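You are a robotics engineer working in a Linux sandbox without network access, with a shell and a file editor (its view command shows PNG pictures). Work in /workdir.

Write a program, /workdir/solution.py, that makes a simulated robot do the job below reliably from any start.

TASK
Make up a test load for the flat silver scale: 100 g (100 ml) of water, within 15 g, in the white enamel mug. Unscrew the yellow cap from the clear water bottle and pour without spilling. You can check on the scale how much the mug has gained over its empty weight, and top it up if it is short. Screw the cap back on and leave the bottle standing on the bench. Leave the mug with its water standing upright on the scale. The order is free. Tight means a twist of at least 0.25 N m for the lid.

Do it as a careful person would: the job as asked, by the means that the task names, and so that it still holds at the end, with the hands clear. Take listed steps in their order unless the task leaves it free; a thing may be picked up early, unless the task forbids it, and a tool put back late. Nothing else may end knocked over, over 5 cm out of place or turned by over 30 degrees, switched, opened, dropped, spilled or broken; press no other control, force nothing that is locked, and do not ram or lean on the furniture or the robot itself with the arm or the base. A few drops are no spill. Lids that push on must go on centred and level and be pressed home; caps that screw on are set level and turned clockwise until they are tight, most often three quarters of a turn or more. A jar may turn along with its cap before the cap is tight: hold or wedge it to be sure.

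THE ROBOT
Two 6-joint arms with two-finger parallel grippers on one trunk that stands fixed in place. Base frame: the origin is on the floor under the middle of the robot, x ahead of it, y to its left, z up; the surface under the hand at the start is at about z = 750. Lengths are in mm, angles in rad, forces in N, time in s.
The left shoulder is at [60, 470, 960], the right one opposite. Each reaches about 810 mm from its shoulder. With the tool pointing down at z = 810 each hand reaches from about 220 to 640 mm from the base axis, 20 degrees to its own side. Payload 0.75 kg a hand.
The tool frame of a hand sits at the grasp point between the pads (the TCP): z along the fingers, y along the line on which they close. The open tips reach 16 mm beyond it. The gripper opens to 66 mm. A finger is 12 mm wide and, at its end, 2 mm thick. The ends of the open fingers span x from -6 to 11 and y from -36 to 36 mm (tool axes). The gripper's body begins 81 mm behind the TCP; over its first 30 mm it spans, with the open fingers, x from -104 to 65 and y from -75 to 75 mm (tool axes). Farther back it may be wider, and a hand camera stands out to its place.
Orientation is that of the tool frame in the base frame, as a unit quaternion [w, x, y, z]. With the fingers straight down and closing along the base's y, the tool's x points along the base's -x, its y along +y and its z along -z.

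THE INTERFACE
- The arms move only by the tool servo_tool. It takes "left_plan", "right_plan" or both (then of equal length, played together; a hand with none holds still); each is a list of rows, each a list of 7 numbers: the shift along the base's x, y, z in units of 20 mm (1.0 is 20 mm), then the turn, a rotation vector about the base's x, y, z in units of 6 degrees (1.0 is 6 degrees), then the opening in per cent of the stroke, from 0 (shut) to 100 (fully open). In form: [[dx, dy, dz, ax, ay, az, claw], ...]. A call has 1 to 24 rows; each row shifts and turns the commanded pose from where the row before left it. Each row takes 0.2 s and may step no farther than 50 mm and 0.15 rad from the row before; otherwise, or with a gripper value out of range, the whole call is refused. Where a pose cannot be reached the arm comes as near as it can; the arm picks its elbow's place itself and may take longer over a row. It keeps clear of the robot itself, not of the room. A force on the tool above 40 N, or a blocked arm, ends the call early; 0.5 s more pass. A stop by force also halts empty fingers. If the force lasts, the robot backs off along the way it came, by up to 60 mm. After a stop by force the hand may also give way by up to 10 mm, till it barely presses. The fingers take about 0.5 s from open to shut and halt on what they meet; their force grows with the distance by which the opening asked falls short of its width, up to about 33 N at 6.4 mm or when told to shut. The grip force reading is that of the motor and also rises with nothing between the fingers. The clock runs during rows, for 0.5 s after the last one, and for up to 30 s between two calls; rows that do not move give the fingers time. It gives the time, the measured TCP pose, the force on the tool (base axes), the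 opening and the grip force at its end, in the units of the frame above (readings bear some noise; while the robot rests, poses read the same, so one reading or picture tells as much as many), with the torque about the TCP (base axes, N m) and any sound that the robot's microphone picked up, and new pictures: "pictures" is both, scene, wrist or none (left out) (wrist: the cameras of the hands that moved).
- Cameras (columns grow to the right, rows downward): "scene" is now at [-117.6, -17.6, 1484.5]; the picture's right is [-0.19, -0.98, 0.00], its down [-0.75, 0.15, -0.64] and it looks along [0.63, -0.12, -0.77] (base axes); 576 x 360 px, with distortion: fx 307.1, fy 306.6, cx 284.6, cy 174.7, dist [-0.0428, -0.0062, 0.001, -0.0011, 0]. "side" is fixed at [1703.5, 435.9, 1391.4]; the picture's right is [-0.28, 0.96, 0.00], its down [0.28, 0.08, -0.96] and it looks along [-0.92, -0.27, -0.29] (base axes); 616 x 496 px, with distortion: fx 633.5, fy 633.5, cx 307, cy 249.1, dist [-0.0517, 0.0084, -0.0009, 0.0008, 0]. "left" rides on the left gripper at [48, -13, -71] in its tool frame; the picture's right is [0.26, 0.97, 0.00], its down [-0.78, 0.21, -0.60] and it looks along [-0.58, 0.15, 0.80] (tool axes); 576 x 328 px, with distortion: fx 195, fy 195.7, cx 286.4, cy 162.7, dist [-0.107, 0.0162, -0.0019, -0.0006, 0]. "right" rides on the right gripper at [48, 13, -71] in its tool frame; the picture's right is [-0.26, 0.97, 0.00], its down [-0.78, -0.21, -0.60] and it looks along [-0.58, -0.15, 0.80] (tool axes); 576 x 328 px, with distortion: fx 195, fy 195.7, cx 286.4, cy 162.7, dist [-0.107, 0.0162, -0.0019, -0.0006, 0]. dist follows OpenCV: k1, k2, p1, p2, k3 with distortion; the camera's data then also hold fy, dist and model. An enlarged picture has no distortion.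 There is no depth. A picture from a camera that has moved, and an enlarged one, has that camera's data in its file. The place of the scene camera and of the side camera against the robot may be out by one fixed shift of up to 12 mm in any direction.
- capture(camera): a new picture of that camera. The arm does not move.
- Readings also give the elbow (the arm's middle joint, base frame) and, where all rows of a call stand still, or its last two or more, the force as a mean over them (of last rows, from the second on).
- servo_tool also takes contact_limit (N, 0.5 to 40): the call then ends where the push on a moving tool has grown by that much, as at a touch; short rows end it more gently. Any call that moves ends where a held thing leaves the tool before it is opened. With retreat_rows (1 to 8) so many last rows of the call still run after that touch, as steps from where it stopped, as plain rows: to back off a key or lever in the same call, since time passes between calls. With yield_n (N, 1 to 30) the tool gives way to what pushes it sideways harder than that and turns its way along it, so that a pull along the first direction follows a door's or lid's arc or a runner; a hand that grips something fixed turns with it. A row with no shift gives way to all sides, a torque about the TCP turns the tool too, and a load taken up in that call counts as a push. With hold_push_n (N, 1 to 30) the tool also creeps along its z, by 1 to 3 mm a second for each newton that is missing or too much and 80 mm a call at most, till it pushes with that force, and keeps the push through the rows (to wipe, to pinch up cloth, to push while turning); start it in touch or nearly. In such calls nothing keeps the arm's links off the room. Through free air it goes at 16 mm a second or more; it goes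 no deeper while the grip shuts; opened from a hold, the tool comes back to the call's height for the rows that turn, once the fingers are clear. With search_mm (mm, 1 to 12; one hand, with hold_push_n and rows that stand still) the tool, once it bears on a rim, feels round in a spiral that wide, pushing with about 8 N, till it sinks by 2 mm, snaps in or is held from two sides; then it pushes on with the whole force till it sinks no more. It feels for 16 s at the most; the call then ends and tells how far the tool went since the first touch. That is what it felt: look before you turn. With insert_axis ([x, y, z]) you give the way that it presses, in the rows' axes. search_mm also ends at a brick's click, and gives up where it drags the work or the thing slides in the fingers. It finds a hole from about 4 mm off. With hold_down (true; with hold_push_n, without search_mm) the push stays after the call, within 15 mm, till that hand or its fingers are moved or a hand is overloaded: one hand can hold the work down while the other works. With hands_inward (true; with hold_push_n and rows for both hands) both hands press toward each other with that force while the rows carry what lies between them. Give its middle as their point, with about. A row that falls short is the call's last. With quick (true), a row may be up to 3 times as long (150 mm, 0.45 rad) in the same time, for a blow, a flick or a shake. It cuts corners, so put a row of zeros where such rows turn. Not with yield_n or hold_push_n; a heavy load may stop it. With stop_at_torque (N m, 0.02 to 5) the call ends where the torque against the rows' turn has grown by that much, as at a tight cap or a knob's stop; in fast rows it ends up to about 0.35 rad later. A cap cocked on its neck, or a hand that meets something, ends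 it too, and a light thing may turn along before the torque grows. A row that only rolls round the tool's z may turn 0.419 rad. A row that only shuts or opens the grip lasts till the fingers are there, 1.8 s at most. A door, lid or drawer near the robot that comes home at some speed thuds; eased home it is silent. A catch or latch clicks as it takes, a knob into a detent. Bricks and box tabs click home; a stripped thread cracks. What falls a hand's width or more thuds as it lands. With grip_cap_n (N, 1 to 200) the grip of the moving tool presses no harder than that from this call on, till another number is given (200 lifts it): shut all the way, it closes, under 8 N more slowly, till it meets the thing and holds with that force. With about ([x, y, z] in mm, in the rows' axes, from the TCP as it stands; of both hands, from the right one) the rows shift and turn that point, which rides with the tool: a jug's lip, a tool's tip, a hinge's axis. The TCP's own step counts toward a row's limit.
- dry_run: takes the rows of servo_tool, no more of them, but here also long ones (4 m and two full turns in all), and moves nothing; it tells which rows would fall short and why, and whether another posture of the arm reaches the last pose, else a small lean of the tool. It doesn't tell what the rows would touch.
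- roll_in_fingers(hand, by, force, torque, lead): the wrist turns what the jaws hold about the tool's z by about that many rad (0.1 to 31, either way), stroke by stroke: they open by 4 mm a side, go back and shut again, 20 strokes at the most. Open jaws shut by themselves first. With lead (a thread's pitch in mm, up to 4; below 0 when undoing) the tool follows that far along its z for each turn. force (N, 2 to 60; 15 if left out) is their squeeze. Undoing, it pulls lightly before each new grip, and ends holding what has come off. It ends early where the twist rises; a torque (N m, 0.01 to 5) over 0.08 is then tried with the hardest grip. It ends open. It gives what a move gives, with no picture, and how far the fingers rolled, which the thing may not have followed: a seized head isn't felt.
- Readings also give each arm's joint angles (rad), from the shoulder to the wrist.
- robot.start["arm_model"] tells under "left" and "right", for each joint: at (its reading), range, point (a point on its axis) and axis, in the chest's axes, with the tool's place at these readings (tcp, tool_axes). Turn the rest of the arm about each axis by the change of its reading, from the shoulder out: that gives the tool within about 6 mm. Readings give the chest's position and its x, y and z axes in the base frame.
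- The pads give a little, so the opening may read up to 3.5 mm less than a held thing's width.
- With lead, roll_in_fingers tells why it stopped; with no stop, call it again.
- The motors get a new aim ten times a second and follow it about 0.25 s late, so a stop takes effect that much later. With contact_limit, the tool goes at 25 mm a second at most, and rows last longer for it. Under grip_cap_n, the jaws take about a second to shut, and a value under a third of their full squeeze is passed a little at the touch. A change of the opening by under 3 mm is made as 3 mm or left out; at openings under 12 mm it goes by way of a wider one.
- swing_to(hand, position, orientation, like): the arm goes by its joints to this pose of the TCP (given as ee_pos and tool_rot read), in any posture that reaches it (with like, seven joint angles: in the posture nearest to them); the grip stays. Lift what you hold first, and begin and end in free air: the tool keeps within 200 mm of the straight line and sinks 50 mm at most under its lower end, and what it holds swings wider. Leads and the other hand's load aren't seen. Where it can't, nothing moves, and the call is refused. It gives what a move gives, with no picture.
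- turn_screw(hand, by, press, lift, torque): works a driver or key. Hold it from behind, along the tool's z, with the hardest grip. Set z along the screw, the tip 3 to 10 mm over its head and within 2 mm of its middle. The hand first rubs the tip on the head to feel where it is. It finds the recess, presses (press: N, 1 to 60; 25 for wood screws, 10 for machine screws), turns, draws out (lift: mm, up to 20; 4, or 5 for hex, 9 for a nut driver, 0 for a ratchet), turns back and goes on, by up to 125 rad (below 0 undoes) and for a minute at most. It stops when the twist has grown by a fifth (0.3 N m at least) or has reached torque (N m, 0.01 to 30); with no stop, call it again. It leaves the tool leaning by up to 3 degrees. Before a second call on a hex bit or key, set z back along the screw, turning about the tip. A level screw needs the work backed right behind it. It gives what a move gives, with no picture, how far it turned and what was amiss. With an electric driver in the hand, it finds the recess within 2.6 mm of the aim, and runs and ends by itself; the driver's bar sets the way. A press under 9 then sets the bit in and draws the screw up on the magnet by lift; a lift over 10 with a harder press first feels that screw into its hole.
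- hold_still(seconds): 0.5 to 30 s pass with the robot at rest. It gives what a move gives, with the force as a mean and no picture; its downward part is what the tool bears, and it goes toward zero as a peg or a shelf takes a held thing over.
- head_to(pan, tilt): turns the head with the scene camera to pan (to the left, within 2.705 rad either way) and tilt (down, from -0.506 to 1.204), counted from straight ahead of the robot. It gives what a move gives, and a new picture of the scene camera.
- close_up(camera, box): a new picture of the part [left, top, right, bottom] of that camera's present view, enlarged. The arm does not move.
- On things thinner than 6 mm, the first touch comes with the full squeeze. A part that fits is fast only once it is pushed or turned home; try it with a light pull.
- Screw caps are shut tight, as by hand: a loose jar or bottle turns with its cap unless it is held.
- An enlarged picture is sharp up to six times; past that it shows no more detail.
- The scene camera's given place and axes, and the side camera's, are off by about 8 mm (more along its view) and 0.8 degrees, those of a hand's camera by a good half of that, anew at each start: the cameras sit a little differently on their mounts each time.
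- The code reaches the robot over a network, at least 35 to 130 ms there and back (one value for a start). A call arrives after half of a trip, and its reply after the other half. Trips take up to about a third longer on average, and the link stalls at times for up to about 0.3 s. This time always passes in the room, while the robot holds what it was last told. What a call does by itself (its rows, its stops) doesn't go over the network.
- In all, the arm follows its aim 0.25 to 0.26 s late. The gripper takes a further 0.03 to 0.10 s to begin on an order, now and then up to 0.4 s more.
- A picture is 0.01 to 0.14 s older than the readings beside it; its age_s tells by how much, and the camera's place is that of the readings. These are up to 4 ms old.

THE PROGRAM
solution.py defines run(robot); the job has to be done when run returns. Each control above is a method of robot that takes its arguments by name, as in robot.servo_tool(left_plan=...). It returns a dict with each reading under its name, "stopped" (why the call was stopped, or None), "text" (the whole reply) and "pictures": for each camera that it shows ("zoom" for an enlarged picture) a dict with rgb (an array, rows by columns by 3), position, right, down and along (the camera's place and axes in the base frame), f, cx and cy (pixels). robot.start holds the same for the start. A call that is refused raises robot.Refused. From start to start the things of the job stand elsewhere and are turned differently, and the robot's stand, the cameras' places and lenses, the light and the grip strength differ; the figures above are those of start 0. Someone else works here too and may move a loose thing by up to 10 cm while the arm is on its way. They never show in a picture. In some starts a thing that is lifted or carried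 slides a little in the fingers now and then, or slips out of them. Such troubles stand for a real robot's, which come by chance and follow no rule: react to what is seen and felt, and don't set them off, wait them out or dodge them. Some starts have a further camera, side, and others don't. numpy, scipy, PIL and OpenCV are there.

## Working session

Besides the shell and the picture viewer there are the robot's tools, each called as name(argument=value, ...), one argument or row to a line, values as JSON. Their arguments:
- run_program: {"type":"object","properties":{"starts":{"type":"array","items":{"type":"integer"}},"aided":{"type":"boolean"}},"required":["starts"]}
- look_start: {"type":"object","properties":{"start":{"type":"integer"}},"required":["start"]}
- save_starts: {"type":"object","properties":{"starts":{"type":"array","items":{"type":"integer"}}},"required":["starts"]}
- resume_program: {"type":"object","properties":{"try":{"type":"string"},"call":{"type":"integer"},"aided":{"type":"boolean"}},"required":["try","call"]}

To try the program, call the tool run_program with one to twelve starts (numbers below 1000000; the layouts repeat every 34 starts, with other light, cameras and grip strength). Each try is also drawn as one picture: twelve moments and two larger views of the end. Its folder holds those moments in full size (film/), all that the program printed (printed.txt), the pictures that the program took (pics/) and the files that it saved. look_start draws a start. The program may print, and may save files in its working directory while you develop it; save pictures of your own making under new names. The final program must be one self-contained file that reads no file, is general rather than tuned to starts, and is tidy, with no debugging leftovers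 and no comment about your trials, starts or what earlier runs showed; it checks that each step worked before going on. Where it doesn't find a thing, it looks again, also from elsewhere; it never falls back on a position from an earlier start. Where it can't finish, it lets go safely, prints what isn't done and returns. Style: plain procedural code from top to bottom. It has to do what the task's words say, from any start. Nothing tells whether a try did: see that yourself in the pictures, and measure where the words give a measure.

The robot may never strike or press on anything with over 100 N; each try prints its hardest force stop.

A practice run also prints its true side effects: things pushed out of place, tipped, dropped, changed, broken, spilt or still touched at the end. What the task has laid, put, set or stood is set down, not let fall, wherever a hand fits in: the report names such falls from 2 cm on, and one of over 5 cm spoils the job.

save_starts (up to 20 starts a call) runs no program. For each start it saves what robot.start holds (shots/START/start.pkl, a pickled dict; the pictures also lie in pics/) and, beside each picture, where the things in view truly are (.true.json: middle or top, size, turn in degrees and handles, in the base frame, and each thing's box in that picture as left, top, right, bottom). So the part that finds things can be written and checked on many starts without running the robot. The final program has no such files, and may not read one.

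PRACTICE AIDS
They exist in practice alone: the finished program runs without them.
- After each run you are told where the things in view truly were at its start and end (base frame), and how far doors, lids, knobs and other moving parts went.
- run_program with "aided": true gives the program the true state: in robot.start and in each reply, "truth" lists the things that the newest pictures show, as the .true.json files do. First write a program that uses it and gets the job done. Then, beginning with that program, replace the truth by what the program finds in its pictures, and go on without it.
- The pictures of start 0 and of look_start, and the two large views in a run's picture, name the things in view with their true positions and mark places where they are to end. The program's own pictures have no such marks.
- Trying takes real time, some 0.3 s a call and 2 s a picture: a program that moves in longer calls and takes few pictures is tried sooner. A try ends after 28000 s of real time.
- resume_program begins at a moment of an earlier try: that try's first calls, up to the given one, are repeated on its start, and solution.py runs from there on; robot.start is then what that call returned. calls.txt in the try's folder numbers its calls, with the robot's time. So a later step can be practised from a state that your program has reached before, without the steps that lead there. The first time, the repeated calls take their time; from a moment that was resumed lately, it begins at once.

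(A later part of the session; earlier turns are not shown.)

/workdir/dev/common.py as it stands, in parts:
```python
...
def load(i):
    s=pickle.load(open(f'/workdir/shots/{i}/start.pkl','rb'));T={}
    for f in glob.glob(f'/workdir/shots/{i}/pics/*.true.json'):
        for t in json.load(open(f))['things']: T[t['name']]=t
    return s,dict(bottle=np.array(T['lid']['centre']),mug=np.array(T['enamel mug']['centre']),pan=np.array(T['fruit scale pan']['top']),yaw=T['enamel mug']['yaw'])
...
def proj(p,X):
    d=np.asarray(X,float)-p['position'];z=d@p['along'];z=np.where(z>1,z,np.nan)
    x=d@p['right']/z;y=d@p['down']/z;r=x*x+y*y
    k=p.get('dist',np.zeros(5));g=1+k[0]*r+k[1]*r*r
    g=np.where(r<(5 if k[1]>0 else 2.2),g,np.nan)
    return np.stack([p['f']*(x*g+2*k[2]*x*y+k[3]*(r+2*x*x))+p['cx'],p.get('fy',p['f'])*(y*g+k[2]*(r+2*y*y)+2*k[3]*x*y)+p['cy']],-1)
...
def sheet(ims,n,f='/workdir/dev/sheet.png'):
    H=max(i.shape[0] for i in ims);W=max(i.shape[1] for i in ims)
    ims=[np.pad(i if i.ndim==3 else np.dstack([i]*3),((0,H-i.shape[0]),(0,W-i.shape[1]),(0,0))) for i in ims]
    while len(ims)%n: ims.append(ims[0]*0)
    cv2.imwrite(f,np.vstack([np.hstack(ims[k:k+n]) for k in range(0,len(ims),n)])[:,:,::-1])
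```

View /workdir/dev/sheet.png

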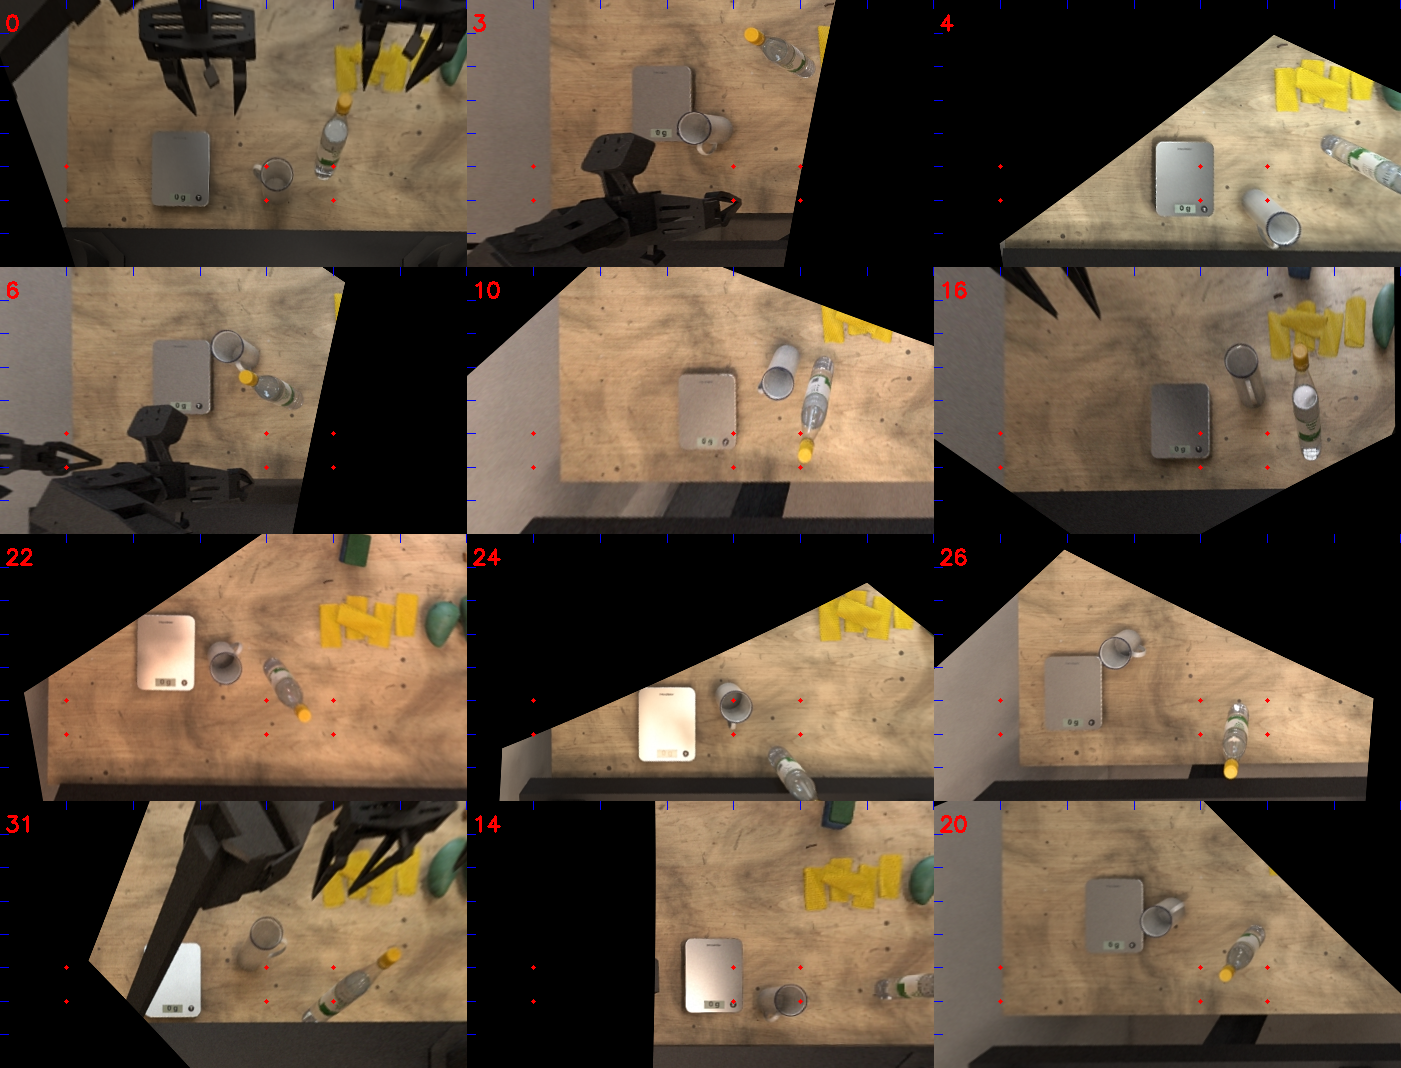

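```bash
cd /workdir; cat > dev/lib0.py <<'E'
import numpy as np, cv2, pickle
from scipy.spatial.transform import Rotation as Ro
np.set_printoptions(precision=1,suppress=True,linewidth=200)
J6=[0,1,3,4,5,6]
def pose(r,h):
    q=r[h+'_tool_rot']; return np.array(r[h+'_ee_pos']),Ro.from_quat([*q[1:],q[0]]).as_matrix()
def rv(R): return Ro.from_matrix(R).as_rotvec()
def rot(v): return Ro.from_rotvec(v).as_matrix()
def joints(r,h): return np.array(r[h+'_joint angles'])[J6]
def model(s,h):
    m=s['arm_model'][h];c=np.array(s['chest position']);ax=np.array(m['axis'])[J6]
    return dict(at=np.array(m['at'])[J6],pt=np.array(m['point'])[J6]+c,ax=ax/np.linalg.norm(ax,axis=1)[:,None],tcp=np.array(m['tcp'])+c,R=Ro.from_matrix(np.array(m['tool_axes']).T).as_matrix(),rng=np.array(m['range'])[J6])
def fk(m,q):
    R=np.eye(3);t=np.zeros(3);A=[];P=[]
    for a,p,d in zip(m['ax'],m['pt'],q-m['at']):
        A.append(R@a);P.append(R@p+t);Q=rot(a*d);t=t+R@(p-Q@p);R=R@Q
    p=R@m['tcp']+t;A=np.array(A);P=np.array(P)
    return p,R@m['R'],np.vstack([np.cross(A,p-P).T,A.T]),P
def ik(m,p,R,q):
    W=np.array([1,1,1,200,200,200.])
    for _ in range(60):
        a,B,J,_=fk(m,q);e=np.r_[p-a,rv(R@B.T)]*W
        if np.linalg.norm(e)<.02:break
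        J=J*W[:,None];d=np.linalg.solve(J.T@J+25*np.eye(6),J.T@e)
        q=np.clip(q+d*min(1,.3/np.abs(d).max()),m['rng'][:,0],m['rng'][:,1])
    return q,np.linalg.norm(e)
def tool(yaw,tilt,roll=0):
    return rot([0,0,yaw])@rot([0,-tilt,0])@np.diag([-1.,1,-1])@rot([0,0,roll])
def rows(dp,dr,g,mm=30,rad=.12):
    n=int(max(1,np.ceil(np.linalg.norm(dp)/mm),np.ceil(np.linalg.norm(dr)/rad)))
    return [[*(np.array(dp)/20/n),*(np.degrees(dr)/6/n),g]]*n
E
cat dev/lib0.py > solution.py; cat >> solution.py <<'E'
def run(robot):
    s=robot.start; M={h:model(s,h) for h in('left','right')}
    r=s; log=[]; D=np.radians
    C={h:pose(s,h) for h in M}
    def go(h,p,R,tag,pic=False):
        rw=rows(p-C[h][0],rv(R@C[h][1].T),100);C[h]=(p,R)
        for k in range(0,len(rw),24): r=robot.servo_tool(**{h+'_plan':rw[k:k+24]})
        e=dict(h=h,cmd=(p,R),r=r,tag=tag)
        if r['stopped']: print(tag,r['stopped'])
        if pic: e['pic']=robot.capture(camera=h)['pictures'][h]
        log.append(e);return r
    go('left',np.array([330,330,1060.]),tool(D(-25),0),'park')
    go('right',np.array([330,-400,1060.]),tool(D(15),0),'park')
    sc=robot.capture(camera='scene')['pictures']['scene']
    for h,sg in(('left',-1),('right',1)):
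        home=C[h]
        for (x,y,z,yaw,tilt,roll) in [(380,250,1020,30,0,0),(430,130,1040,40,0,0),(330,50,1040,55,0,0),(330,50,1040,55,0,80),(330,50,1040,55,0,-80),(330,50,1040,55,0,0),(450,100,1050,40,25,0),(500,300,1030,20,15,0),(400,250,1020,30,-20,0),(400,250,1020,80,20,0),(400,250,1020,-10,20,0),(380,250,1020,30,0,0)]:
            r=go(h,np.array([x,-sg*y,z*1.]),tool(D(sg*yaw),D(tilt),D(roll)),'cal',True)
        q=ik(M[h],*C[h],joints(r,h))[0]
        if h=='left':
          for j in range(6):
            for d in (.05,-.1,.05):
                q[j]+=d; go(h,*fk(M[h],q)[:2],'j%d'%j)
        go(h,*home,'park')
    pickle.dump(dict(start=s,scene=sc,log=log),open('log.pkl','wb'))
E
```

```text
(no output)
```

run_program(
  starts=[0,8,26],
)

```text
start 0: the program ran to its end; ended at 85 s after 71 calls; force stops 0; side effects: none; picture: runs/005_start0/film.png
truly, at the start (base frame, mm): water bottle middle [396.0, -175.0, 856.0], turned -65.0 degrees; enamel mug middle [335.0, -19.0, 790.0], turned 63.0 degrees; fruit scale pan top [401.0, 250.0, 768.0], turned -90.0 degrees; lid middle [396.0, -175.0, 960.0], turned -65.0 degrees; fruit scale tare button middle [297.0, 195.0, 769.0], slid to -0.0 (shut 0.0, open 2.0); fruit scale middle [383.0, 250.0, 759.0], turned -90.0 degrees
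truly, at the end (base frame, mm): water bottle middle [396.0, -175.0, 856.0], turned -65.0 degrees; enamel mug middle [335.0, -19.0, 790.0], turned 63.0 degrees; fruit scale pan top [401.0, 250.0, 768.0], turned -90.0 degrees; lid middle [396.0, -175.0, 960.0], turned -65.0 degrees; fruit scale middle [383.0, 250.0, 759.0], turned -90.0 degrees; fruit scale tare button middle [297.0, 195.0, 769.0], slid to -0.0 (shut 0.0, open 2.0)
truly, parts that move: fruit scale tare button slides from 0 (shut) to 2 (open) mm: -0 at the start, -0 to -0 on the way, -0 at the end

start 8: the program ran to its end; ended at 84 s after 71 calls; force stops 0; side effects: none; picture: runs/005_start8/film.png
truly, at the start (base frame, mm): water bottle middle [493.0, -256.0, 856.0], turned 105.0 degrees; enamel mug middle [534.0, 77.0, 790.0], turned -153.0 degrees; fruit scale pan top [448.0, 256.0, 768.0], turned -90.0 degrees; lid middle [493.0, -256.0, 960.0], turned 105.0 degrees; fruit scale tare button middle [344.0, 201.0, 769.0], slid to -0.0 (shut 0.0, open 2.0); fruit scale middle [430.0, 256.0, 759.0], turned -90.0 degrees
truly, at the end (base frame, mm): water bottle middle [493.0, -256.0, 856.0], turned 105.0 degrees; enamel mug middle [534.0, 77.0, 790.0], turned -153.0 degrees; fruit scale pan top [448.0, 256.0, 768.0], turned -90.0 degrees; lid middle [493.0, -256.0, 960.0], turned 105.0 degrees; fruit scale tare button middle [344.0, 201.0, 769.0], slid to -0.0 (shut 0.0, open 2.0); fruit scale middle [430.0, 256.0, 759.0], turned -90.0 degrees
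truly, parts that move: fruit scale tare button slides from 0 (shut) to 2 (open) mm: -0 at the start, -0 to -0 on the way, -0 at the end

start 26: the program ran to its end; ended at 86 s after 71 calls; force stops 0; side effects: none; picture: runs/005_start26/film.png
truly, at the start (base frame, mm): water bottle middle [357.0, -118.0, 856.0], turned 67.0 degrees; enamel mug middle [571.0, 199.0, 790.0], turned -99.0 degrees; fruit scale pan top [448.0, 372.0, 768.0], turned -90.0 degrees; lid middle [357.0, -118.0, 960.0], turned 67.0 degrees; fruit scale tare button middle [344.0, 317.0, 769.0], slid to -0.0 (shut 0.0, open 2.0); fruit scale middle [430.0, 372.0, 759.0], turned -90.0 degrees
truly, at the end (base frame, mm): water bottle middle [357.0, -118.0, 856.0], turned 67.0 degrees; enamel mug middle [571.0, 199.0, 790.0], turned -99.0 degrees; fruit scale pan top [448.0, 372.0, 768.0], turned -90.0 degrees; fruit scale tare button middle [344.0, 317.0, 769.0], slid to -0.0 (shut 0.0, open 2.0); lid middle [357.0, -118.0, 960.0], turned 67.0 degrees; fruit scale middle [430.0, 372.0, 759.0], turned -90.0 degrees
truly, parts that move: fruit scale tare button slides from 0 (shut) to 2 (open) mm: -0 at the start, -0 to -0 on the way, -0 at the end
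```

```bash
cd /workdir; ls runs
```

```text
003_start0
004_start0
005_start0
005_start26
005_start8
```

```bash
cd /workdir/dev; cat > t2.py <<'E'
from common import *
from lib0 import *
np.set_printoptions(precision=1,suppress=True,linewidth=200)
for run in ['005_start0','005_start26']:
    L=pickle.load(open(f'../runs/{run}/log.pkl','rb'));s=L['start'];M={h:model(s,h) for h in('left','right')}
    prev={h:joints(s,h) for h in M}
    for e in L['log']:
        h=e['h'];q=joints(e['r'],h);p,R,J,_=fk(M[h],q);a,B=pose(e['r'],h)
        qc,err=ik(M[h],*e['cmd'],q)
        if h=='left' and (run[-1]=='0' or e['tag']=='cal'):print(e['tag'],'fk',p-a,'cmd',a-e['cmd'][0],'move',np.degrees(q-prev[h]).round().astype(int),'lag mrad',((qc-q)*1000).round().astype(int))
        prev[h]=q
E
python3 t2.py
```

```text
park fk [ 0.2 -0.3 -0.2] cmd [2.3 0.8 0.1] move [-35 -30  41   1 -10 -60] lag mrad [ 17 -21  21 -19 -22  18]
cal fk [-0.1  0.3 -0.3] cmd [-3.   4.9  3.7] move [ 7 14 -9  0 -6  2] lag mrad [ 16  17 -11 -19 -10  13]
cal fk [0.2 0.2 0.4] cmd [-2.4  4.2  2. ] move [  8  25 -42   0  16  -1] lag mrad [ 10  19 -25 -17   3   0]
cal fk [0.4 0.3 0.1] cmd [ 3.   2.5 -8.4] move [14  1  1  0  0 -1] lag mrad [ 16 -12  -7 -17  -2   6]
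cal fk [-0.3 -0.1  0. ] cmd [0.6 1.7 3.4] move [  0   1  -4   0   4 -79] lag mrad [  9 -32  65 -17 -65  -4]
cal fk [ 0.5 -0.1 -0.6] cmd [  1.5  -0.7 -14.3] move [  1   0   4  -1  -4 160] lag mrad [ -1 -26  -7   8   5   2]
cal fk [0.3 0.  0.3] cmd [ -0.4  -0.7 -10.5] move [  0   0  -1   1   1 -80] lag mrad [  5 -21   2 -14  -7  -1]
cal fk [ 0.1 -0.4 -0.2] cmd [  1.2  -1.9 -15.9] move [-13 -11  19  -1 -33   1] lag mrad [  7 -40  20 -23 -24  22]
cal fk [ 0.1 -0.1 -0. ] cmd [ 0.9 -3.8 -9.2] move [-23  -8  12   1   4  -3] lag mrad [  1 -25   8 -20  -5  10]
cal fk [ 0.3 -0.2 -0.1] cmd [-1.4  3.4  4.6] move [ 11   9 -13   1  37   2] lag mrad [ 10  17 -10 -10   2   3]
cal fk [ 0.2  0.  -0. ] cmd [ 0.5  0.5 -5.8] move [ -8 -19  29  17 -37 -62] lag mrad [ 10 -36  28 -13 -46   3]
cal fk [ 0.2  0.6 -0.2] cmd [-2.9  3.3  3.6] move [ 15  -4   3 -34  -5 114] lag mrad [  9  24 -17 -12   7  20]
cal fk [ 0.1  0.1 -0.7] cmd [-2.8  1.9  4.1] move [ -6   6 -10  16  17 -50] lag mrad [  5  14  -7 -10  -5   5]
j0 fk [ 0.3  0.3 -0.7] cmd [-1.6  3.2  4.3] move [2 0 0 0 0 0] lag mrad [ 13  12  -4 -16  -8   8]
j0 fk [-0.1 -0.5 -0.2] cmd [-3.2  2.1  5.1] move [-5  0  0  0  0  0] lag mrad [  7  14  -2 -16 -12  15]
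j0 fk [-0.1  0.2 -0.3] cmd [-1.2  4.3  5.2] move [2 0 0 0 0 0] lag mrad [ 17  14  -2 -19 -12  13]
j1 fk [ 0.   0.  -0.4] cmd [-1.9  3.2  8.6] move [0 2 0 0 0 0] lag mrad [ 12  22  -2 -16 -10  10]
j1 fk [0.2 0.1 0. ] cmd [-0.5  1.1 -6.5] move [ 0 -3  0  0  0  0] lag mrad [ 10 -17   0 -16 -12   8]
j1 fk [-0.4  0.1  0.2] cmd [-3.   2.5  8.2] move [0 1 0 0 0 0] lag mrad [  9  23  -2 -17 -12   8]
j2 fk [0.3 0.3 0.3] cmd [-1.6  1.5  9.2] move [0 0 2 0 0 0] lag mrad [ 10  21   5 -16 -12   8]
j2 fk [ 0.  -0.3 -0.4] cmd [-3.   3.2  5. ] move [ 0  0 -5  0  0  0] lag mrad [ 10  14  -3 -17 -12   8]
j2 fk [-0.3 -0.1 -0.3] cmd [-0.6  1.5  7.9] move [0 0 2 0 0 0] lag mrad [ 10  14   7 -17 -12   8]
j3 fk [-0.4 -0.2  0.2] cmd [-0.1  2.8  7.6] move [0 0 0 3 0 0] lag mrad [ 10  14   7 -11 -14  12]
j3 fk [ 0.  -0.   0.2] cmd [-2.3  0.7  7.3] move [ 0  0  0 -5  0  0] lag mrad [ 10  14   7 -24 -15  12]
j3 fk [0.2 0.1 0.3] cmd [-0.7  2.7  7.3] move [0 0 0 2 0 0] lag mrad [ 10  14   7 -10 -14  12]
j4 fk [ 0.2 -0.2  0.7] cmd [0.5 0.5 6.7] move [0 0 0 0 2 0] lag mrad [ 10  14   7 -16  -2  12]
j4 fk [ 0.4 -0.  -0.2] cmd [-2.8  3.6  7. ] move [ 0  0  0  0 -4  0] lag mrad [ 14  12   7 -21 -25  19]
j4 fk [ 0.7  0.2 -0.2] cmd [0.9 1.6 7.1] move [0 0 0 0 2 0] lag mrad [ 14  12   7 -16  -3  17]
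j5 fk [ 0.4 -0.2  0.1] cmd [-0.   1.9  6.7] move [0 0 0 0 0 3] lag mrad [ 12  12   7 -16  -8  13]
j5 fk [ 0.4 -0.   0.4] cmd [-1.2  2.5  6.4] move [ 0  0  0  0  0 -6] lag mrad [ 12  12   7 -16 -15  11]
j5 fk [ 0.6 -0.1 -0.1] cmd [-1.6  2.   6.2] move [0 0 0 0 0 2] lag mrad [ 12  10   7 -19 -15  22]
park fk [-0.  -0.2 -0.2] cmd [ 2.8 -1.2  1. ] move [ -7 -15  10   0   5  -2] lag mrad [ 10 -18  21 -16 -15  13]
cal fk [-0.5 -0.4 -0.6] cmd [-2.2  4.8  2.1] move [  7  15 -10   0  -6   1] lag mrad [ 14  10  -9 -16 -10  15]
cal fk [0.3 0.  0.7] cmd [-2.9  3.1  1.7] move [  8  25 -42   0  16  -1] lag mrad [  8  19 -24 -17   5  -3]
cal fk [ 0.   0.1 -0.5] cmd [ 0.1  1.3 -6.2] move [15  1  1  0  0 -1] lag mrad [  8  -9  -7 -16  -4   0]
cal fk [-0.2 -0.2  0.1] cmd [-0.7  1.3  1.3] move [  0   1  -3   0   3 -80] lag mrad [  6 -27  50 -17 -54  -2]
cal fk [ 0.  -0.5  0.4] cmd [  1.1  -0.2 -12.9] move [  1   0   3  -1  -3 160] lag mrad [ -3 -24  -2  11  -1   7]
cal fk [ 0.2 -0.3  0.1] cmd [ -0.6   0.2 -11.3] move [  0   0   0   1   0 -80] lag mrad [  4 -21  -2 -12  -7   0]
cal fk [-0.1  0.   0.8] cmd [ -1.5  -1.8 -16.9] move [-13 -11  20  -1 -34   2] lag mrad [  2 -26  -3 -19  -8  13]
cal fk [-0.4 -0.3  0.6] cmd [  0.8  -1.7 -10.9] move [-23  -7  12   1   5  -3] lag mrad [  4 -20  -2 -18   1  15]
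cal fk [ 0.2 -0.  -0.2] cmd [-1.7  5.7  0.9] move [ 11   9 -12   1  37   2] lag mrad [ 14  21 -29  -7  14   5]
cal fk [-0.1  0.1  0. ] cmd [ 0.6  1.  -6.4] move [ -7 -19  28  17 -37 -62] lag mrad [ 11 -29  17 -15 -33   7]
cal fk [-0.3 -0.3  0. ] cmd [-3.4  3.6  1.3] move [ 16  -4   3 -34  -4 114] lag mrad [  4  24 -25  -7  14  12]
cal fk [ 0.1 -0.   0.7] cmd [-3.9  1.5  2.1] move [ -6   6 -10  17  17 -50] lag mrad [  3  16 -12 -10  -1  -1]
```

```bash
cd /workdir/dev; cat > reg.py <<'E'
from common import *
from lib0 import rot,rv
from scipy.optimize import least_squares
ST=1.5;X0,X1,Y0,Y1=200,950,-650,650
GX,GY=np.meshgrid(np.arange(X0,X1,ST),np.arange(Y0,Y1,ST),indexing='ij');G=np.stack([GX,GY,GX*0+750],-1)
def ray(p,uv):
    K=np.array([[p['f'],0,p['cx']],[0,p.get('fy',p['f']),p['cy']],[0,0,1]])
    n=cv2.undistortPointsIter(np.array(uv,float).reshape(-1,1,2),K,np.array(p.get('dist',np.zeros(5))),None,None,(3,50,1e-8))[:,0]
    return np.c_[n,np.ones(len(n))]
def axes(p): return np.array([p['right'],p['down'],p['along']]).T
def moved(p,x):
    R=rot(x[3:])@axes(p);return dict(p,position=p['position']+x[:3],right=R[:,0],down=R[:,1],along=R[:,2])
def hit(p,n,z=750):
    d=n@axes(p).T;return p['position']+d*((z-p['position'][2])/d[:,2])[:,None]
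def grain(p):
    uv=np.nan_to_num(proj(p,G),nan=-9).astype(np.float32)
    im=cv2.remap(p['rgb'],uv,None,cv2.INTER_LINEAR).astype(np.float32)
    g=np.log(im.mean(2)+5);ok=(im.mean(2)>55)&(im[...,0]>im[...,2]*1.12)&(im[...,2]>im[...,0]*.35)
    ok=cv2.morphologyEx(ok.astype(np.uint8),cv2.MORPH_CLOSE,np.ones((11,11)));ok=cv2.erode(ok,np.ones((7,7))).astype(np.float32)
    d=G-p['position'];ok*= (-d[...,2]/np.linalg.norm(d,axis=2)>.4)
    b=lambda s:cv2.GaussianBlur(g*ok,(0,0),s)/(cv2.GaussianBlur(ok,(0,0),s)+1e-4)
    return (b(1.2)-b(6))*ok,ok
def match(A,B,ga,gb,S=26,H=20):
    (a,ma),(b,mb)=ga,gb;o=[]
    for i in range(H+S,a.shape[0]-H-S,H):
        for j in range(H+S,a.shape[1]-H-S,H):
            if ma[i-H:i+H,j-H:j+H].mean()<.9 or mb[i-H:i+H,j-H:j+H].mean()<.7: continue
            c=cv2.matchTemplate(b[i-H-S:i+H+S,j-H-S:j+H+S],a[i-H:i+H,j-H:j+H],cv2.TM_CCOEFF_NORMED)
            u,v=np.unravel_index(c.argmax(),c.shape)
            if c[u,v]<.5 or min(u,v)==0 or max(u,v)==2*S: continue
            du=(c[u-1,v]-c[u+1,v])/2/(c[u-1,v]+c[u+1,v]-2*c[u,v]);dv=(c[u,v-1]-c[u,v+1])/2/(c[u,v-1]+c[u,v+1]-2*c[u,v])
            o.append([*G[i,j],*(G[i,j]+[(u+du-S)*ST,(v+dv-S)*ST,0])])
    if len(o)<10: return None
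    o=np.array(o);Hm,k=cv2.findHomography(o[:,:2],o[:,3:5],cv2.RANSAC,2.5);o=o[k[:,0]>0]
    if len(o)<10: return None
    n=lambda p,X:(lambda d:d/d[:,2:])((X-p['position'])@axes(p))
    return n(A,o[:,:3]),n(B,o[:,3:])
def adjust(P,prior,pairs):
    x=np.zeros((len(P),6))
    for it in range(2):
        Q=[moved(p,a) for p,a in zip(P,x)];g=[grain(p) for p in Q]
        Ms=[(i,j,match(Q[i],Q[j],g[i],g[j],S=30 if it==0 else 6)) for i,j in pairs];Ms=[m for m in Ms if m[2]]
        def f(v):
            v=v.reshape(-1,6);Q=[moved(p,a) for p,a in zip(P,v)]
            r=[]
            for i,j,(a,b) in Ms:
                A,B=hit(Q[i],a),hit(Q[j],b);sc=.5*(Q[i]['position'][2]-750)/(P[i]['position'][2]-750)+.5*(Q[j]['position'][2]-750)/(P[j]['position'][2]-750)
                r.append((A-B)[:,:2].ravel()/1.5/sc)
            return np.concatenate(r+[(v/prior).ravel()])
        s=least_squares(f,x.ravel(),x_scale=prior.ravel(),loss='soft_l1',max_nfev=15);x=s.x.reshape(-1,6)
    return x,Ms,np.median(np.abs(s.fun))*1.5
if __name__=='__main__':
  import time
  for run in ['005_start0','005_start8','005_start26']:
    t=time.time()
    L=pickle.load(open(f'../runs/{run}/log.pkl','rb'));E=[e for e in L['log'] if 'pic' in e]
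    P=[L['scene']]+[e['pic'] for e in E]
    prior=np.array([[5,5,5,.008,.008,.008]]+[[15,15,15,.06,.06,.06]]*len(E))
    pairs=[(0,i) for i in range(1,25)]+[(i,i+d) for d in (1,2) for i in range(1,25-d)]+[(i,i+12) for i in range(1,13)]
    x,Ms,res=adjust(P,prior,pairs);print(run,len(Ms),res,time.time()-t,'scene',x[0,:3],np.degrees(x[0,3:]))
    for i,e in enumerate(E,1):
        print(e['h'][0],sum(len(m[2][0]) for m in Ms if i in m[:2]),sum(len(m[2][0]) for m in Ms if (0,i)==m[:2]),x[i,:3],np.degrees(x[i,3:]),end='\n' if i%2==0 else '   |   ')
    pickle.dump(x,open(f'../runs/{run}/x.pkl','wb'))
E
python3 reg.py
```

```text
005_start0 81 0.2656348640387374 51.34418535232544 scene [ 0.6 -2.4  0.7] [-0.1  0.1 -0.2]
l 756 311 [ 6.5 -2.  -1.6] [-0.4  2.8  2.2]   |   l 973 335 [ 4.9 -0.1 -1.4] [-0.   2.8  1.9]
l 1125 294 [ 4.   2.5 -0.3] [0.5 2.6 1.9]   |   l 600 115 [ 1.8  7.1 -2.8] [0.8 2.7 1.8]
l 1047 256 [ 9.   3.9 -0.8] [0.5 2.3 2. ]   |   l 1165 290 [ 4.4  2.2 -0.4] [0.5 2.6 1.9]
l 1209 297 [ 4.9 -1.4 -2.3] [-0.7  3.4  1.8]   |   l 1017 244 [ 6.8 -4.3 -3.2] [-1.5  2.9  2.1]
l 1053 289 [ 6.  -1.1 -0.8] [0.3 2.3 2. ]   |   l 914 214 [ 2.4 -3.9 -3. ] [-0.9  3.5  1.4]
l 897 274 [ 9.5  0.3 -2.7] [-1.   2.3  2.8]   |   l 923 284 [ 6.  -2.1 -2. ] [-0.4  2.7  2.3]
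r 875 294 [-5.5  1.7  1.4] [ 0.3 -2.3  0.1]   |   r 1074 326 [-5.   1.6  0.7] [ 0.7 -2.3  0. ]
r 1067 303 [-4.4  4.2  1.7] [ 1.4 -1.9  0. ]   |   r 706 208 [-6.1 -0.3  3.2] [ 1.  -1.   0.1]
r 843 181 [-9.2  6.7  3. ] [ 2.3 -1.7  0. ]   |   r 998 303 [-4.5  4.2  1.7] [ 1.4 -1.9  0.1]
r 976 310 [-5.6  0.8  4.3] [ 0.6 -2.3 -0.2]   |   r 638 159 [-6.7 -1.8  2.8] [-0.4 -2.5 -0.1]
r 999 326 [-5.1  0.2 -1.5] [ 0.5 -2.2  0.3]   |   r 709 166 [-6.   1.8  3.8] [ 0.3 -2.9 -0.7]
r 710 237 [-8.6 -0.8  4.1] [ 0.3 -1.6  0.4]   |   r 640 292 [-5.6  1.4  1.5] [ 0.3 -2.3  0.1]
005_start8 81 0.24027179825350076 37.21325492858887 scene [-5.5  1.1 -4.9] [-0.2  0.  -0.4]
l 427 79 [2.  4.5 1.3] [ 2.1 -2.1 -0.9]   |   l 653 107 [0.  1.4 0.4] [ 1.7 -2.3 -0.1]
l 897 133 [0.4 1.6 0.3] [ 1.  -2.6 -0.2]   |   l 650 138 [-0.  -4.1  3.1] [ 1.1 -2.4 -0.1]
l 789 105 [-5.6  2.9 -0.4] [ 1.1 -2.7 -0.2]   |   l 915 135 [0.3 1.6 0.4] [ 1.  -2.6 -0.2]
l 782 81 [-0.3  2.3  1.2] [ 1.5 -2.3 -0.8]   |   l 535 41 [0.4 4.  1.7] [ 2.4 -1.6 -0.9]
l 675 84 [1.3 2.2 0.2] [ 2.3 -2.1 -0.7]   |   l 602 124 [3.5 2.3 1. ] [ 2.4 -1.5 -1.1]
l 446 38 [-2.   4.6  1.9] [ 1.6 -2.4 -1.3]   |   l 588 79 [1.6 4.5 0.8] [ 2.  -2.2 -0.9]
r 698 161 [ 0.9 -1.9  6.9] [ 3.1  3.3 -0.1]   |   r 812 116 [ 4.8 -5.   7.2] [2.5 3.6 1.1]
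r 819 100 [ 6.4 -3.6  6.7] [1.4 4.1 1. ]   |   r 630 135 [ 4.7 -5.   7.5] [1.4 3.7 1.3]
r 506 60 [ 5.  -1.6  2.6] [0.9 4.1 1.2]   |   r 634 99 [ 6.7 -3.5  7. ] [1.4 4.2 1.1]
r 492 51 [ 2.2 -6.1  4.5] [1.7 3.1 0.4]   |   r 279 64 [-1.1 -3.3  5.9] [3.3 2.2 0.1]
r 674 155 [ 4.5 -3.   7. ] [3.9 3.4 0.1]   |   r 415 74 [ 0.3 -1.5  5. ] [ 3.4  2.1 -0. ]
r 446 112 [-1.8 -2.5  4.8] [ 1.9  3.2 -0.6]   |   r 474 153 [ 0.9 -1.3  6.7] [ 3.1  3.1 -0.1]
005_start26 81 0.21696490208400013 50.25894355773926 scene [-3.1 -4.9  5.5] [-0.  -0.1 -0.2]
l 597 114 [ 1.8  0.1 -0.9] [ 4.2 -2.3 -0.7]   |   l 842 144 [-0.1 -0.8 -2.1] [ 3.6 -3.   0.9]
l 1193 159 [ 3.2 -1.2 -3. ] [ 3.  -3.6  0.7]   |   l 782 103 [ 5.2 -4.1  1.3] [ 3.6 -2.9  0.8]
l 1001 172 [-0.1 -4.1 -6.5] [ 3.5 -4.3  0.5]   |   l 1163 163 [ 2.6 -1.9 -2.8] [ 3.  -3.6  0.6]
l 928 91 [ 0.7 -0.4 -3.7] [ 3.7 -2.8 -0.5]   |   l 685 101 [-0.9 -2.  -1.7] [ 4.4 -1.3 -0.9]
l 780 128 [ 1.6 -3.   0.5] [ 4.4 -2.4 -0.3]   |   l 697 124 [ 3.9  1.3 -1.5] [ 4.5 -0.8 -1.6]
l 654 101 [ 0.2 -1.8 -2.2] [ 3.9 -3.2 -1.1]   |   l 859 111 [ 2.3 -0.  -0.9] [ 4.2 -2.5 -0.7]
r 910 112 [ 1.   3.  -0.7] [-0.4 -2.4  4.4]   |   r 1055 159 [-0.8  4.2 -1. ] [-0.1 -2.4  4.1]
r 1166 173 [-0.1  3.2 -2.1] [ 0.4 -2.3  4.1]   |   r 781 114 [-2.9  7.2 -1.3] [-0.3 -2.4  4.3]
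r 834 165 [4.7 4.9 1.7] [ 0.6 -1.4  3.9]   |   r 1104 170 [-0.1  3.3 -0.9] [ 0.6 -2.2  4.2]
r 905 102 [-1.8  2.9 -1.5] [-1.2 -3.3  4.2]   |   r 663 63 [-0.6  5.7 -0.6] [-1.7 -2.7  4.4]
r 911 106 [ 1.4  5.2 -0.6] [ 0.6 -1.9  4.1]   |   r 775 114 [4.3 1.3 0.1] [-0.8 -2.7  3.9]
r 696 66 [-1.8  7.  -1.4] [-1.9 -2.3  4.7]   |   r 629 105 [ 0.9  3.9 -0.7] [-0.5 -2.5  4.5]
```

```bash
cd /workdir/dev; cat > t3.py <<'E'
from reg import *
from lib0 import *
np.set_printoptions(precision=1,suppress=True,linewidth=200)
runs=['005_start0','005_start8','005_start26']
D=[]
for k,run in enumerate(runs):
    L=pickle.load(open(f'../runs/{run}/log.pkl','rb'));E=[e for e in L['log'] if 'pic' in e];x=pickle.load(open(f'../runs/{run}/x.pkl','rb'))
    for e,a in zip(E,x[1:]):
        h=e['h'];m=model(L['start'],h);q=joints(e['r'],h);p,R,J,P=fk(m,q);c=moved(e['pic'],a)
        A=J[3:].T
        def tq(pt,n): return np.array([np.cross(pt-P[j],[0,0,-1])@A[j] if j<n else 0 for j in range(6)])
        tau=(tq(p+R@[-15,0,-110],6)*8+tq((P[2]+P[4])/2,3)*8+tq((P[1]+P[2])/2,2)*8)/1000
        D.append(dict(k=k,a=2*k+(h=='right'),m=m,q=q,cp=R.T@(e['pic']['position']-p),cR=R.T@axes(e['pic']),P=c['position'],R=axes(c),tau=tau))
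def res(v,flex):
    off=v[:72].reshape(6,12);w=v[72:90].reshape(3,6);c=v[90:96]*flex;r=[]
    for d in D:
        o=off[d['a']];p,R,_,_=fk(d['m'],d['q']+o[:6]+c*d['tau'])
        P=p+R@(d['cp']+o[6:9]);Rc=R@rot(o[9:])@d['cR']
        W=w[d['k']];Pm=d['P']+W[:3]+np.cross(W[3:],d['P']-[400,0,750]);Rm=rot(W[3:])@d['R']
        r.append(np.r_[P-Pm,np.degrees(rv(Rc@Rm.T))*4])
    return np.array(r)
pr=np.r_[np.tile([.01,.01,.02,.04,.04,.04,4,4,4,.007,.007,.007],6),np.tile([8,8,3,.003,.003,.01],3),[.05]*6]
for flex in (0,1):
    s=least_squares(lambda v:np.r_[res(v,flex).ravel()/.7,v/pr],np.zeros(96),x_scale=pr);r=res(s.x,flex)
    print('flex',flex,'rms',r.std(0)[:3],(r.std(0)[3:]/4*10),'x0.1deg; max',np.abs(r).max(0)/[1,1,1,4,4,4],'c deg/Nm',np.degrees(s.x[90:]).round(2).tolist())
for o in s.x[:72].reshape(6,12): print(np.degrees(o[:6]),o[6:9],np.degrees(o[9:]))
print(s.x[72:90].reshape(3,6)*[1,1,1,57,57,57])
print(np.array([d['tau'] for d in D[:12]]).T)
print((r/[1,1,1,4,4,4])[:12].T)
E
python3 t3.py
```

```text
flex 0 rms [0.7 0.6 0.4] [1.1 0.8 0.9] x0.1deg; max [2.4 2.2 0.9 0.3 0.2 0.3] c deg/Nm [0.0, 0.0, 0.0, 0.0, 0.0, 0.0]
flex 1 rms [0.7 0.6 0.4] [1.1 0.8 0.9] x0.1deg; max [2.4 2.1 0.9 0.4 0.2 0.3] c deg/Nm [0.0, 0.01, 0.06, 0.03, 0.08, -0.1]
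[-1.5 -0.6 -0.5  1.4  2.6  2.3] [-1.7 -1.6  3.6] [ 0.2 -0.  -0.1]
[ 1.1 -0.5 -0.3 -0.3 -1.9 -0.7] [-3.1 -2.2 -3.2] [ 0.7 -0.1 -0. ]
[ 1.3 -0.1 -0.1 -2.8 -0.6  0.5] [ 0.1  4.2 -2. ] [ 0.  -0.1 -0. ]
[-1.7 -0.2  0.1  4.   1.1 -2. ] [-1.  -0.5 -5.5] [-0.3 -0.1 -0.1]
[ 1.7  0.6  0.1 -4.8  0.2  1.3] [ 2.8  1.1 -2.6] [ 0.3 -0.5 -0.1]
[ 1.3  0.2  0.6 -1.4 -1.9 -2.8] [ 2.9  3.5 -4.5] [ 0.1 -0.6 -0.1]
[[ 2.6  8.3  4.5  0.2 -0.3  1.7]
 [-0.9 -3.1 -0.2 -0.1  0.1 -0.1]
 [-6.8  0.9 -2.4 -0.   0.3 -0.1]]
[[ 0.   0.   0.   0.   0.   0.   0.   0.   0.   0.   0.   0. ]
 [ 5.4  7.7  7.8  7.7  7.8  7.8  7.3  6.4  6.9  5.2  4.9  5.4]
 [ 3.7  3.7  3.7  3.5  3.6  3.7  4.   3.9  3.5  3.7  3.8  3.7]
 [-0.  -0.  -0.  -0.1  0.1 -0.   0.  -0.  -0.  -0.3  0.3  0. ]
 [ 0.1  0.1  0.1  0.  -0.   0.1  0.4  0.3 -0.1  0.1  0.2  0.1]
 [ 0.   0.   0.   0.  -0.   0.   0.   0.   0.   0.   0.   0. ]]
[[-0.7 -0.1  0.3 -0.1 -0.1 -0.1  0.2  0.1 -0.3  0.1  0.3 -0.1]
 [ 0.1 -0.1 -0.5 -0.7 -0.2 -0.1  0.   0.2 -0.2  0.7  0.   0.3]
 [-0.3  0.2 -0.1  0.2 -0.6  0.   0.2  0.3  0.1  0.7 -0.6  0. ]
 [-0.1 -0.   0.1  0.1  0.   0.1  0.  -0.  -0.1 -0.   0.  -0.1]
 [-0.  -0.   0.  -0.1 -0.  -0.  -0.   0.  -0.  -0.   0.   0. ]
 [ 0.  -0.  -0.  -0.  -0.1 -0.   0.1  0.   0.   0.   0.1 -0. ]]
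```

```bash
cd /workdir/dev; cat > t4.py <<'E'
exec(open('t3.py').read().split("def res")[0])
print(np.array([d['cp'] for d in D[:12]]).T); print(np.array([np.degrees(rv(d['cR']@D[0]['cR'].T)) for d in D[:12]]).T.round(2).tolist())
print(np.array([np.mean([d['cp'] for d in D if d['a']==a],0) for a in range(6)]))
print(D[0]['cR'].round(4).tolist(),D[12]['cR'].round(4).tolist())
L=pickle.load(open(f'../runs/005_start26/log.pkl','rb'));E=[e for e in L['log'] if 'pic' in e]
sheet([E[i]['pic']['rgb'] for i in (0,3,4,6,8,10,15,16,20)],3)
E
python3 t4.py
```

```text
[[ 48.5  48.3  48.5  47.8  49.1  49.   48.8  49.   49.3  48.7  48.7  49. ]
 [-13.6 -13.3 -14.2 -13.3 -12.  -13.4 -12.8 -12.2 -13.4 -13.9 -13.2 -13.1]
 [-71.3 -71.2 -71.4 -71.1 -71.7 -70.9 -71.3 -71.4 -71.  -70.8 -71.6 -72. ]]
[[-0.0, -0.01, 0.08, 0.18, -0.08, 0.03, -0.0, -0.07, 0.0, 0.12, -0.03, 0.07], [0.0, 0.17, 0.12, 0.15, 0.05, 0.25, -0.14, 0.14, 0.37, 0.05, 0.02, 0.11], [0.0, -0.04, 0.02, 0.12, -0.12, 0.02, -0.12, -0.08, -0.14, -0.02, -0.13, -0.11]]
[[ 48.7 -13.2 -71.3]
 [ 47.8  12.6 -70.8]
 [ 47.6 -13.3 -70.7]
 [ 48.   13.2 -70.6]
 [ 47.8 -11.7 -71. ]
 [ 48.3  12.3 -70.6]]
[[0.2536, -0.776, -0.5776], [0.9673, 0.2029, 0.1521], [-0.0008, -0.5973, 0.8022]] [[-0.2556, -0.7753, -0.5775], [0.9668, -0.2068, -0.15], [-0.0031, -0.5967, 0.8024]]
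```

View /workdir/dev/sheet.png

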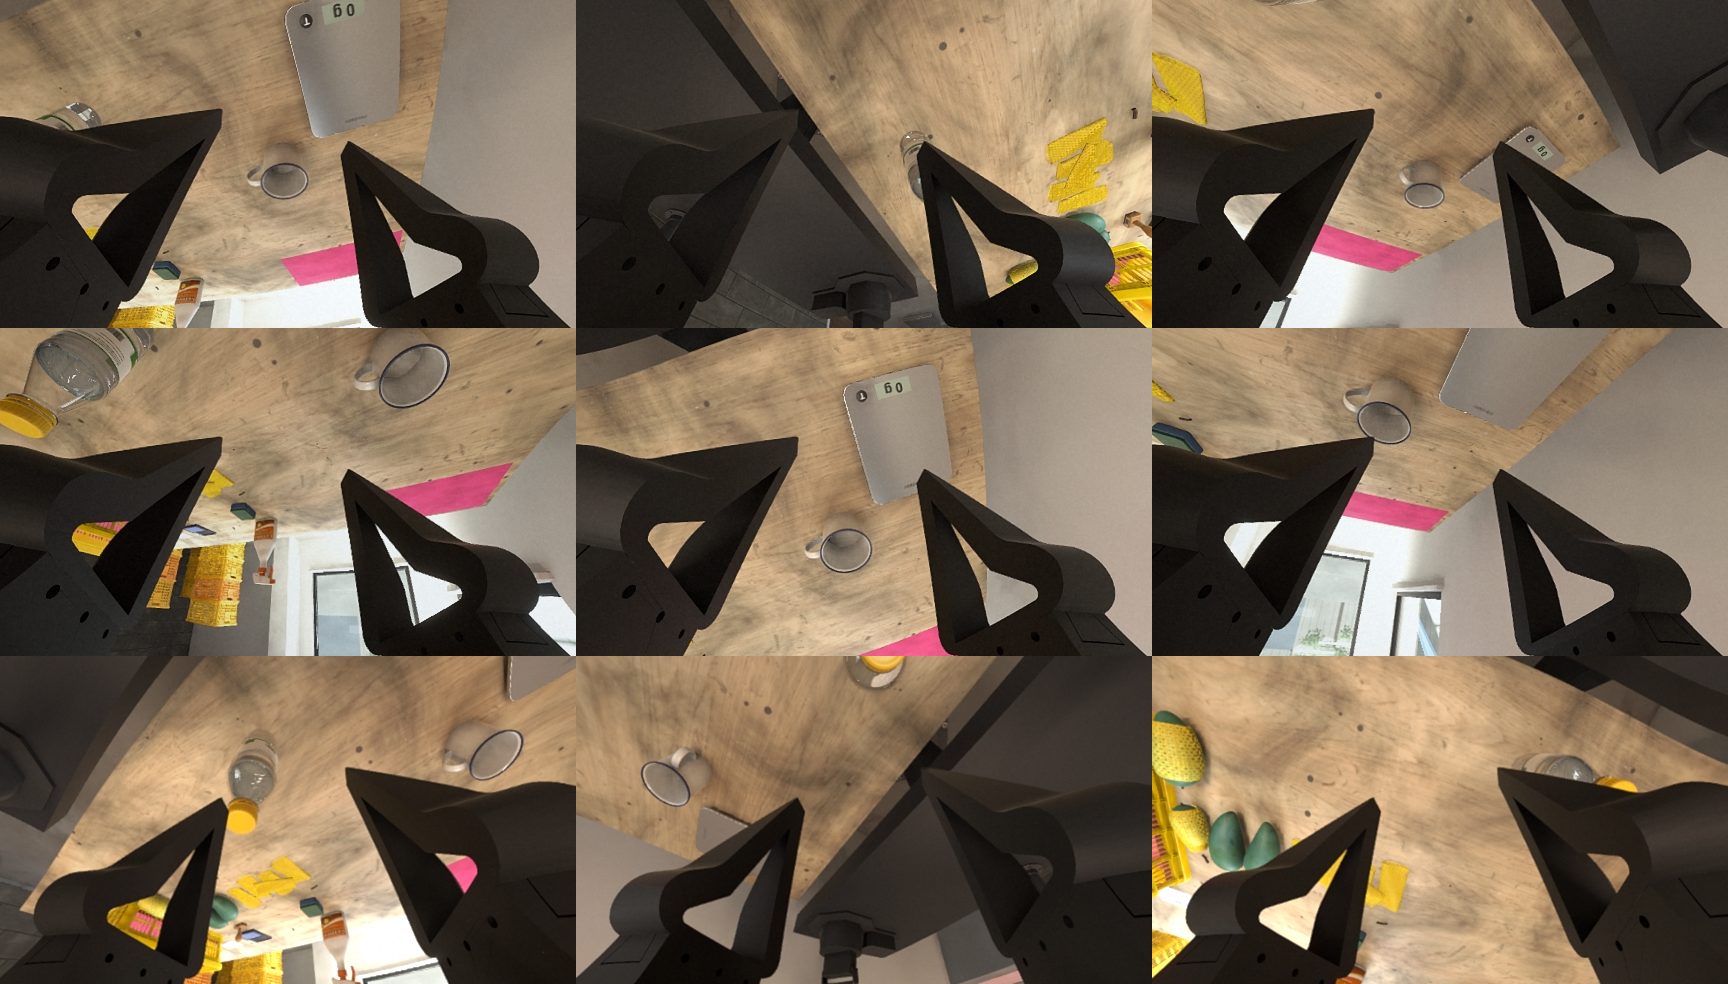

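```bash
cd /workdir/dev; cat > t5.py <<'E'
src=open('t3.py').read()
exec(src.split("def res")[0])
for a in range(6):
    d0=[d for d in D if d['a']==a];cp=np.mean([d['cp'] for d in d0],0);cR=d0[0]['cR']
    for d in d0: d['cp']=cp;d['cR']=cR
exec("def res"+src.split("def res")[1].split("print(s.x[72")[0])
E
python3 t5.py
```

```text
flex 0 rms [0.7 0.6 0.4] [1.  1.  0.9] x0.1deg; max [2.2 1.8 1.2 0.3 0.2 0.3] c deg/Nm [0.0, 0.0, 0.0, 0.0, 0.0, 0.0]
flex 1 rms [0.7 0.6 0.4] [1.  0.8 0.9] x0.1deg; max [2.2 1.8 1.3 0.3 0.2 0.3] c deg/Nm [-0.0, 0.01, 0.06, -0.31, -0.28, -1.35]
[-1.5 -0.4 -0.7  1.4  2.7  2.4] [-2.1 -1.2  3.3] [ 0.2  0.1 -0.1]
[ 1.  -0.3 -0.6 -0.2 -1.9 -0.7] [-2.6 -2.2 -3.9] [ 0.8  0.  -0. ]
[ 1.2  0.  -0.2 -2.7 -0.6  0.5] [ 0.5  4.4 -3.4] [-0.   0.  -0.1]
[-1.7 -0.  -0.1  3.9  1.2 -1.9] [-1.  -0.8 -6.7] [-0.3 -0.  -0.1]
[ 1.5  0.6 -0.1 -4.8  0.4  1.2] [ 3.   0.1 -2.9] [ 0.3 -0.4 -0. ]
[ 1.3  0.3  0.3 -1.5 -1.8 -2.9] [ 2.7  3.6 -5.2] [ 0.1 -0.5 -0.1]
```

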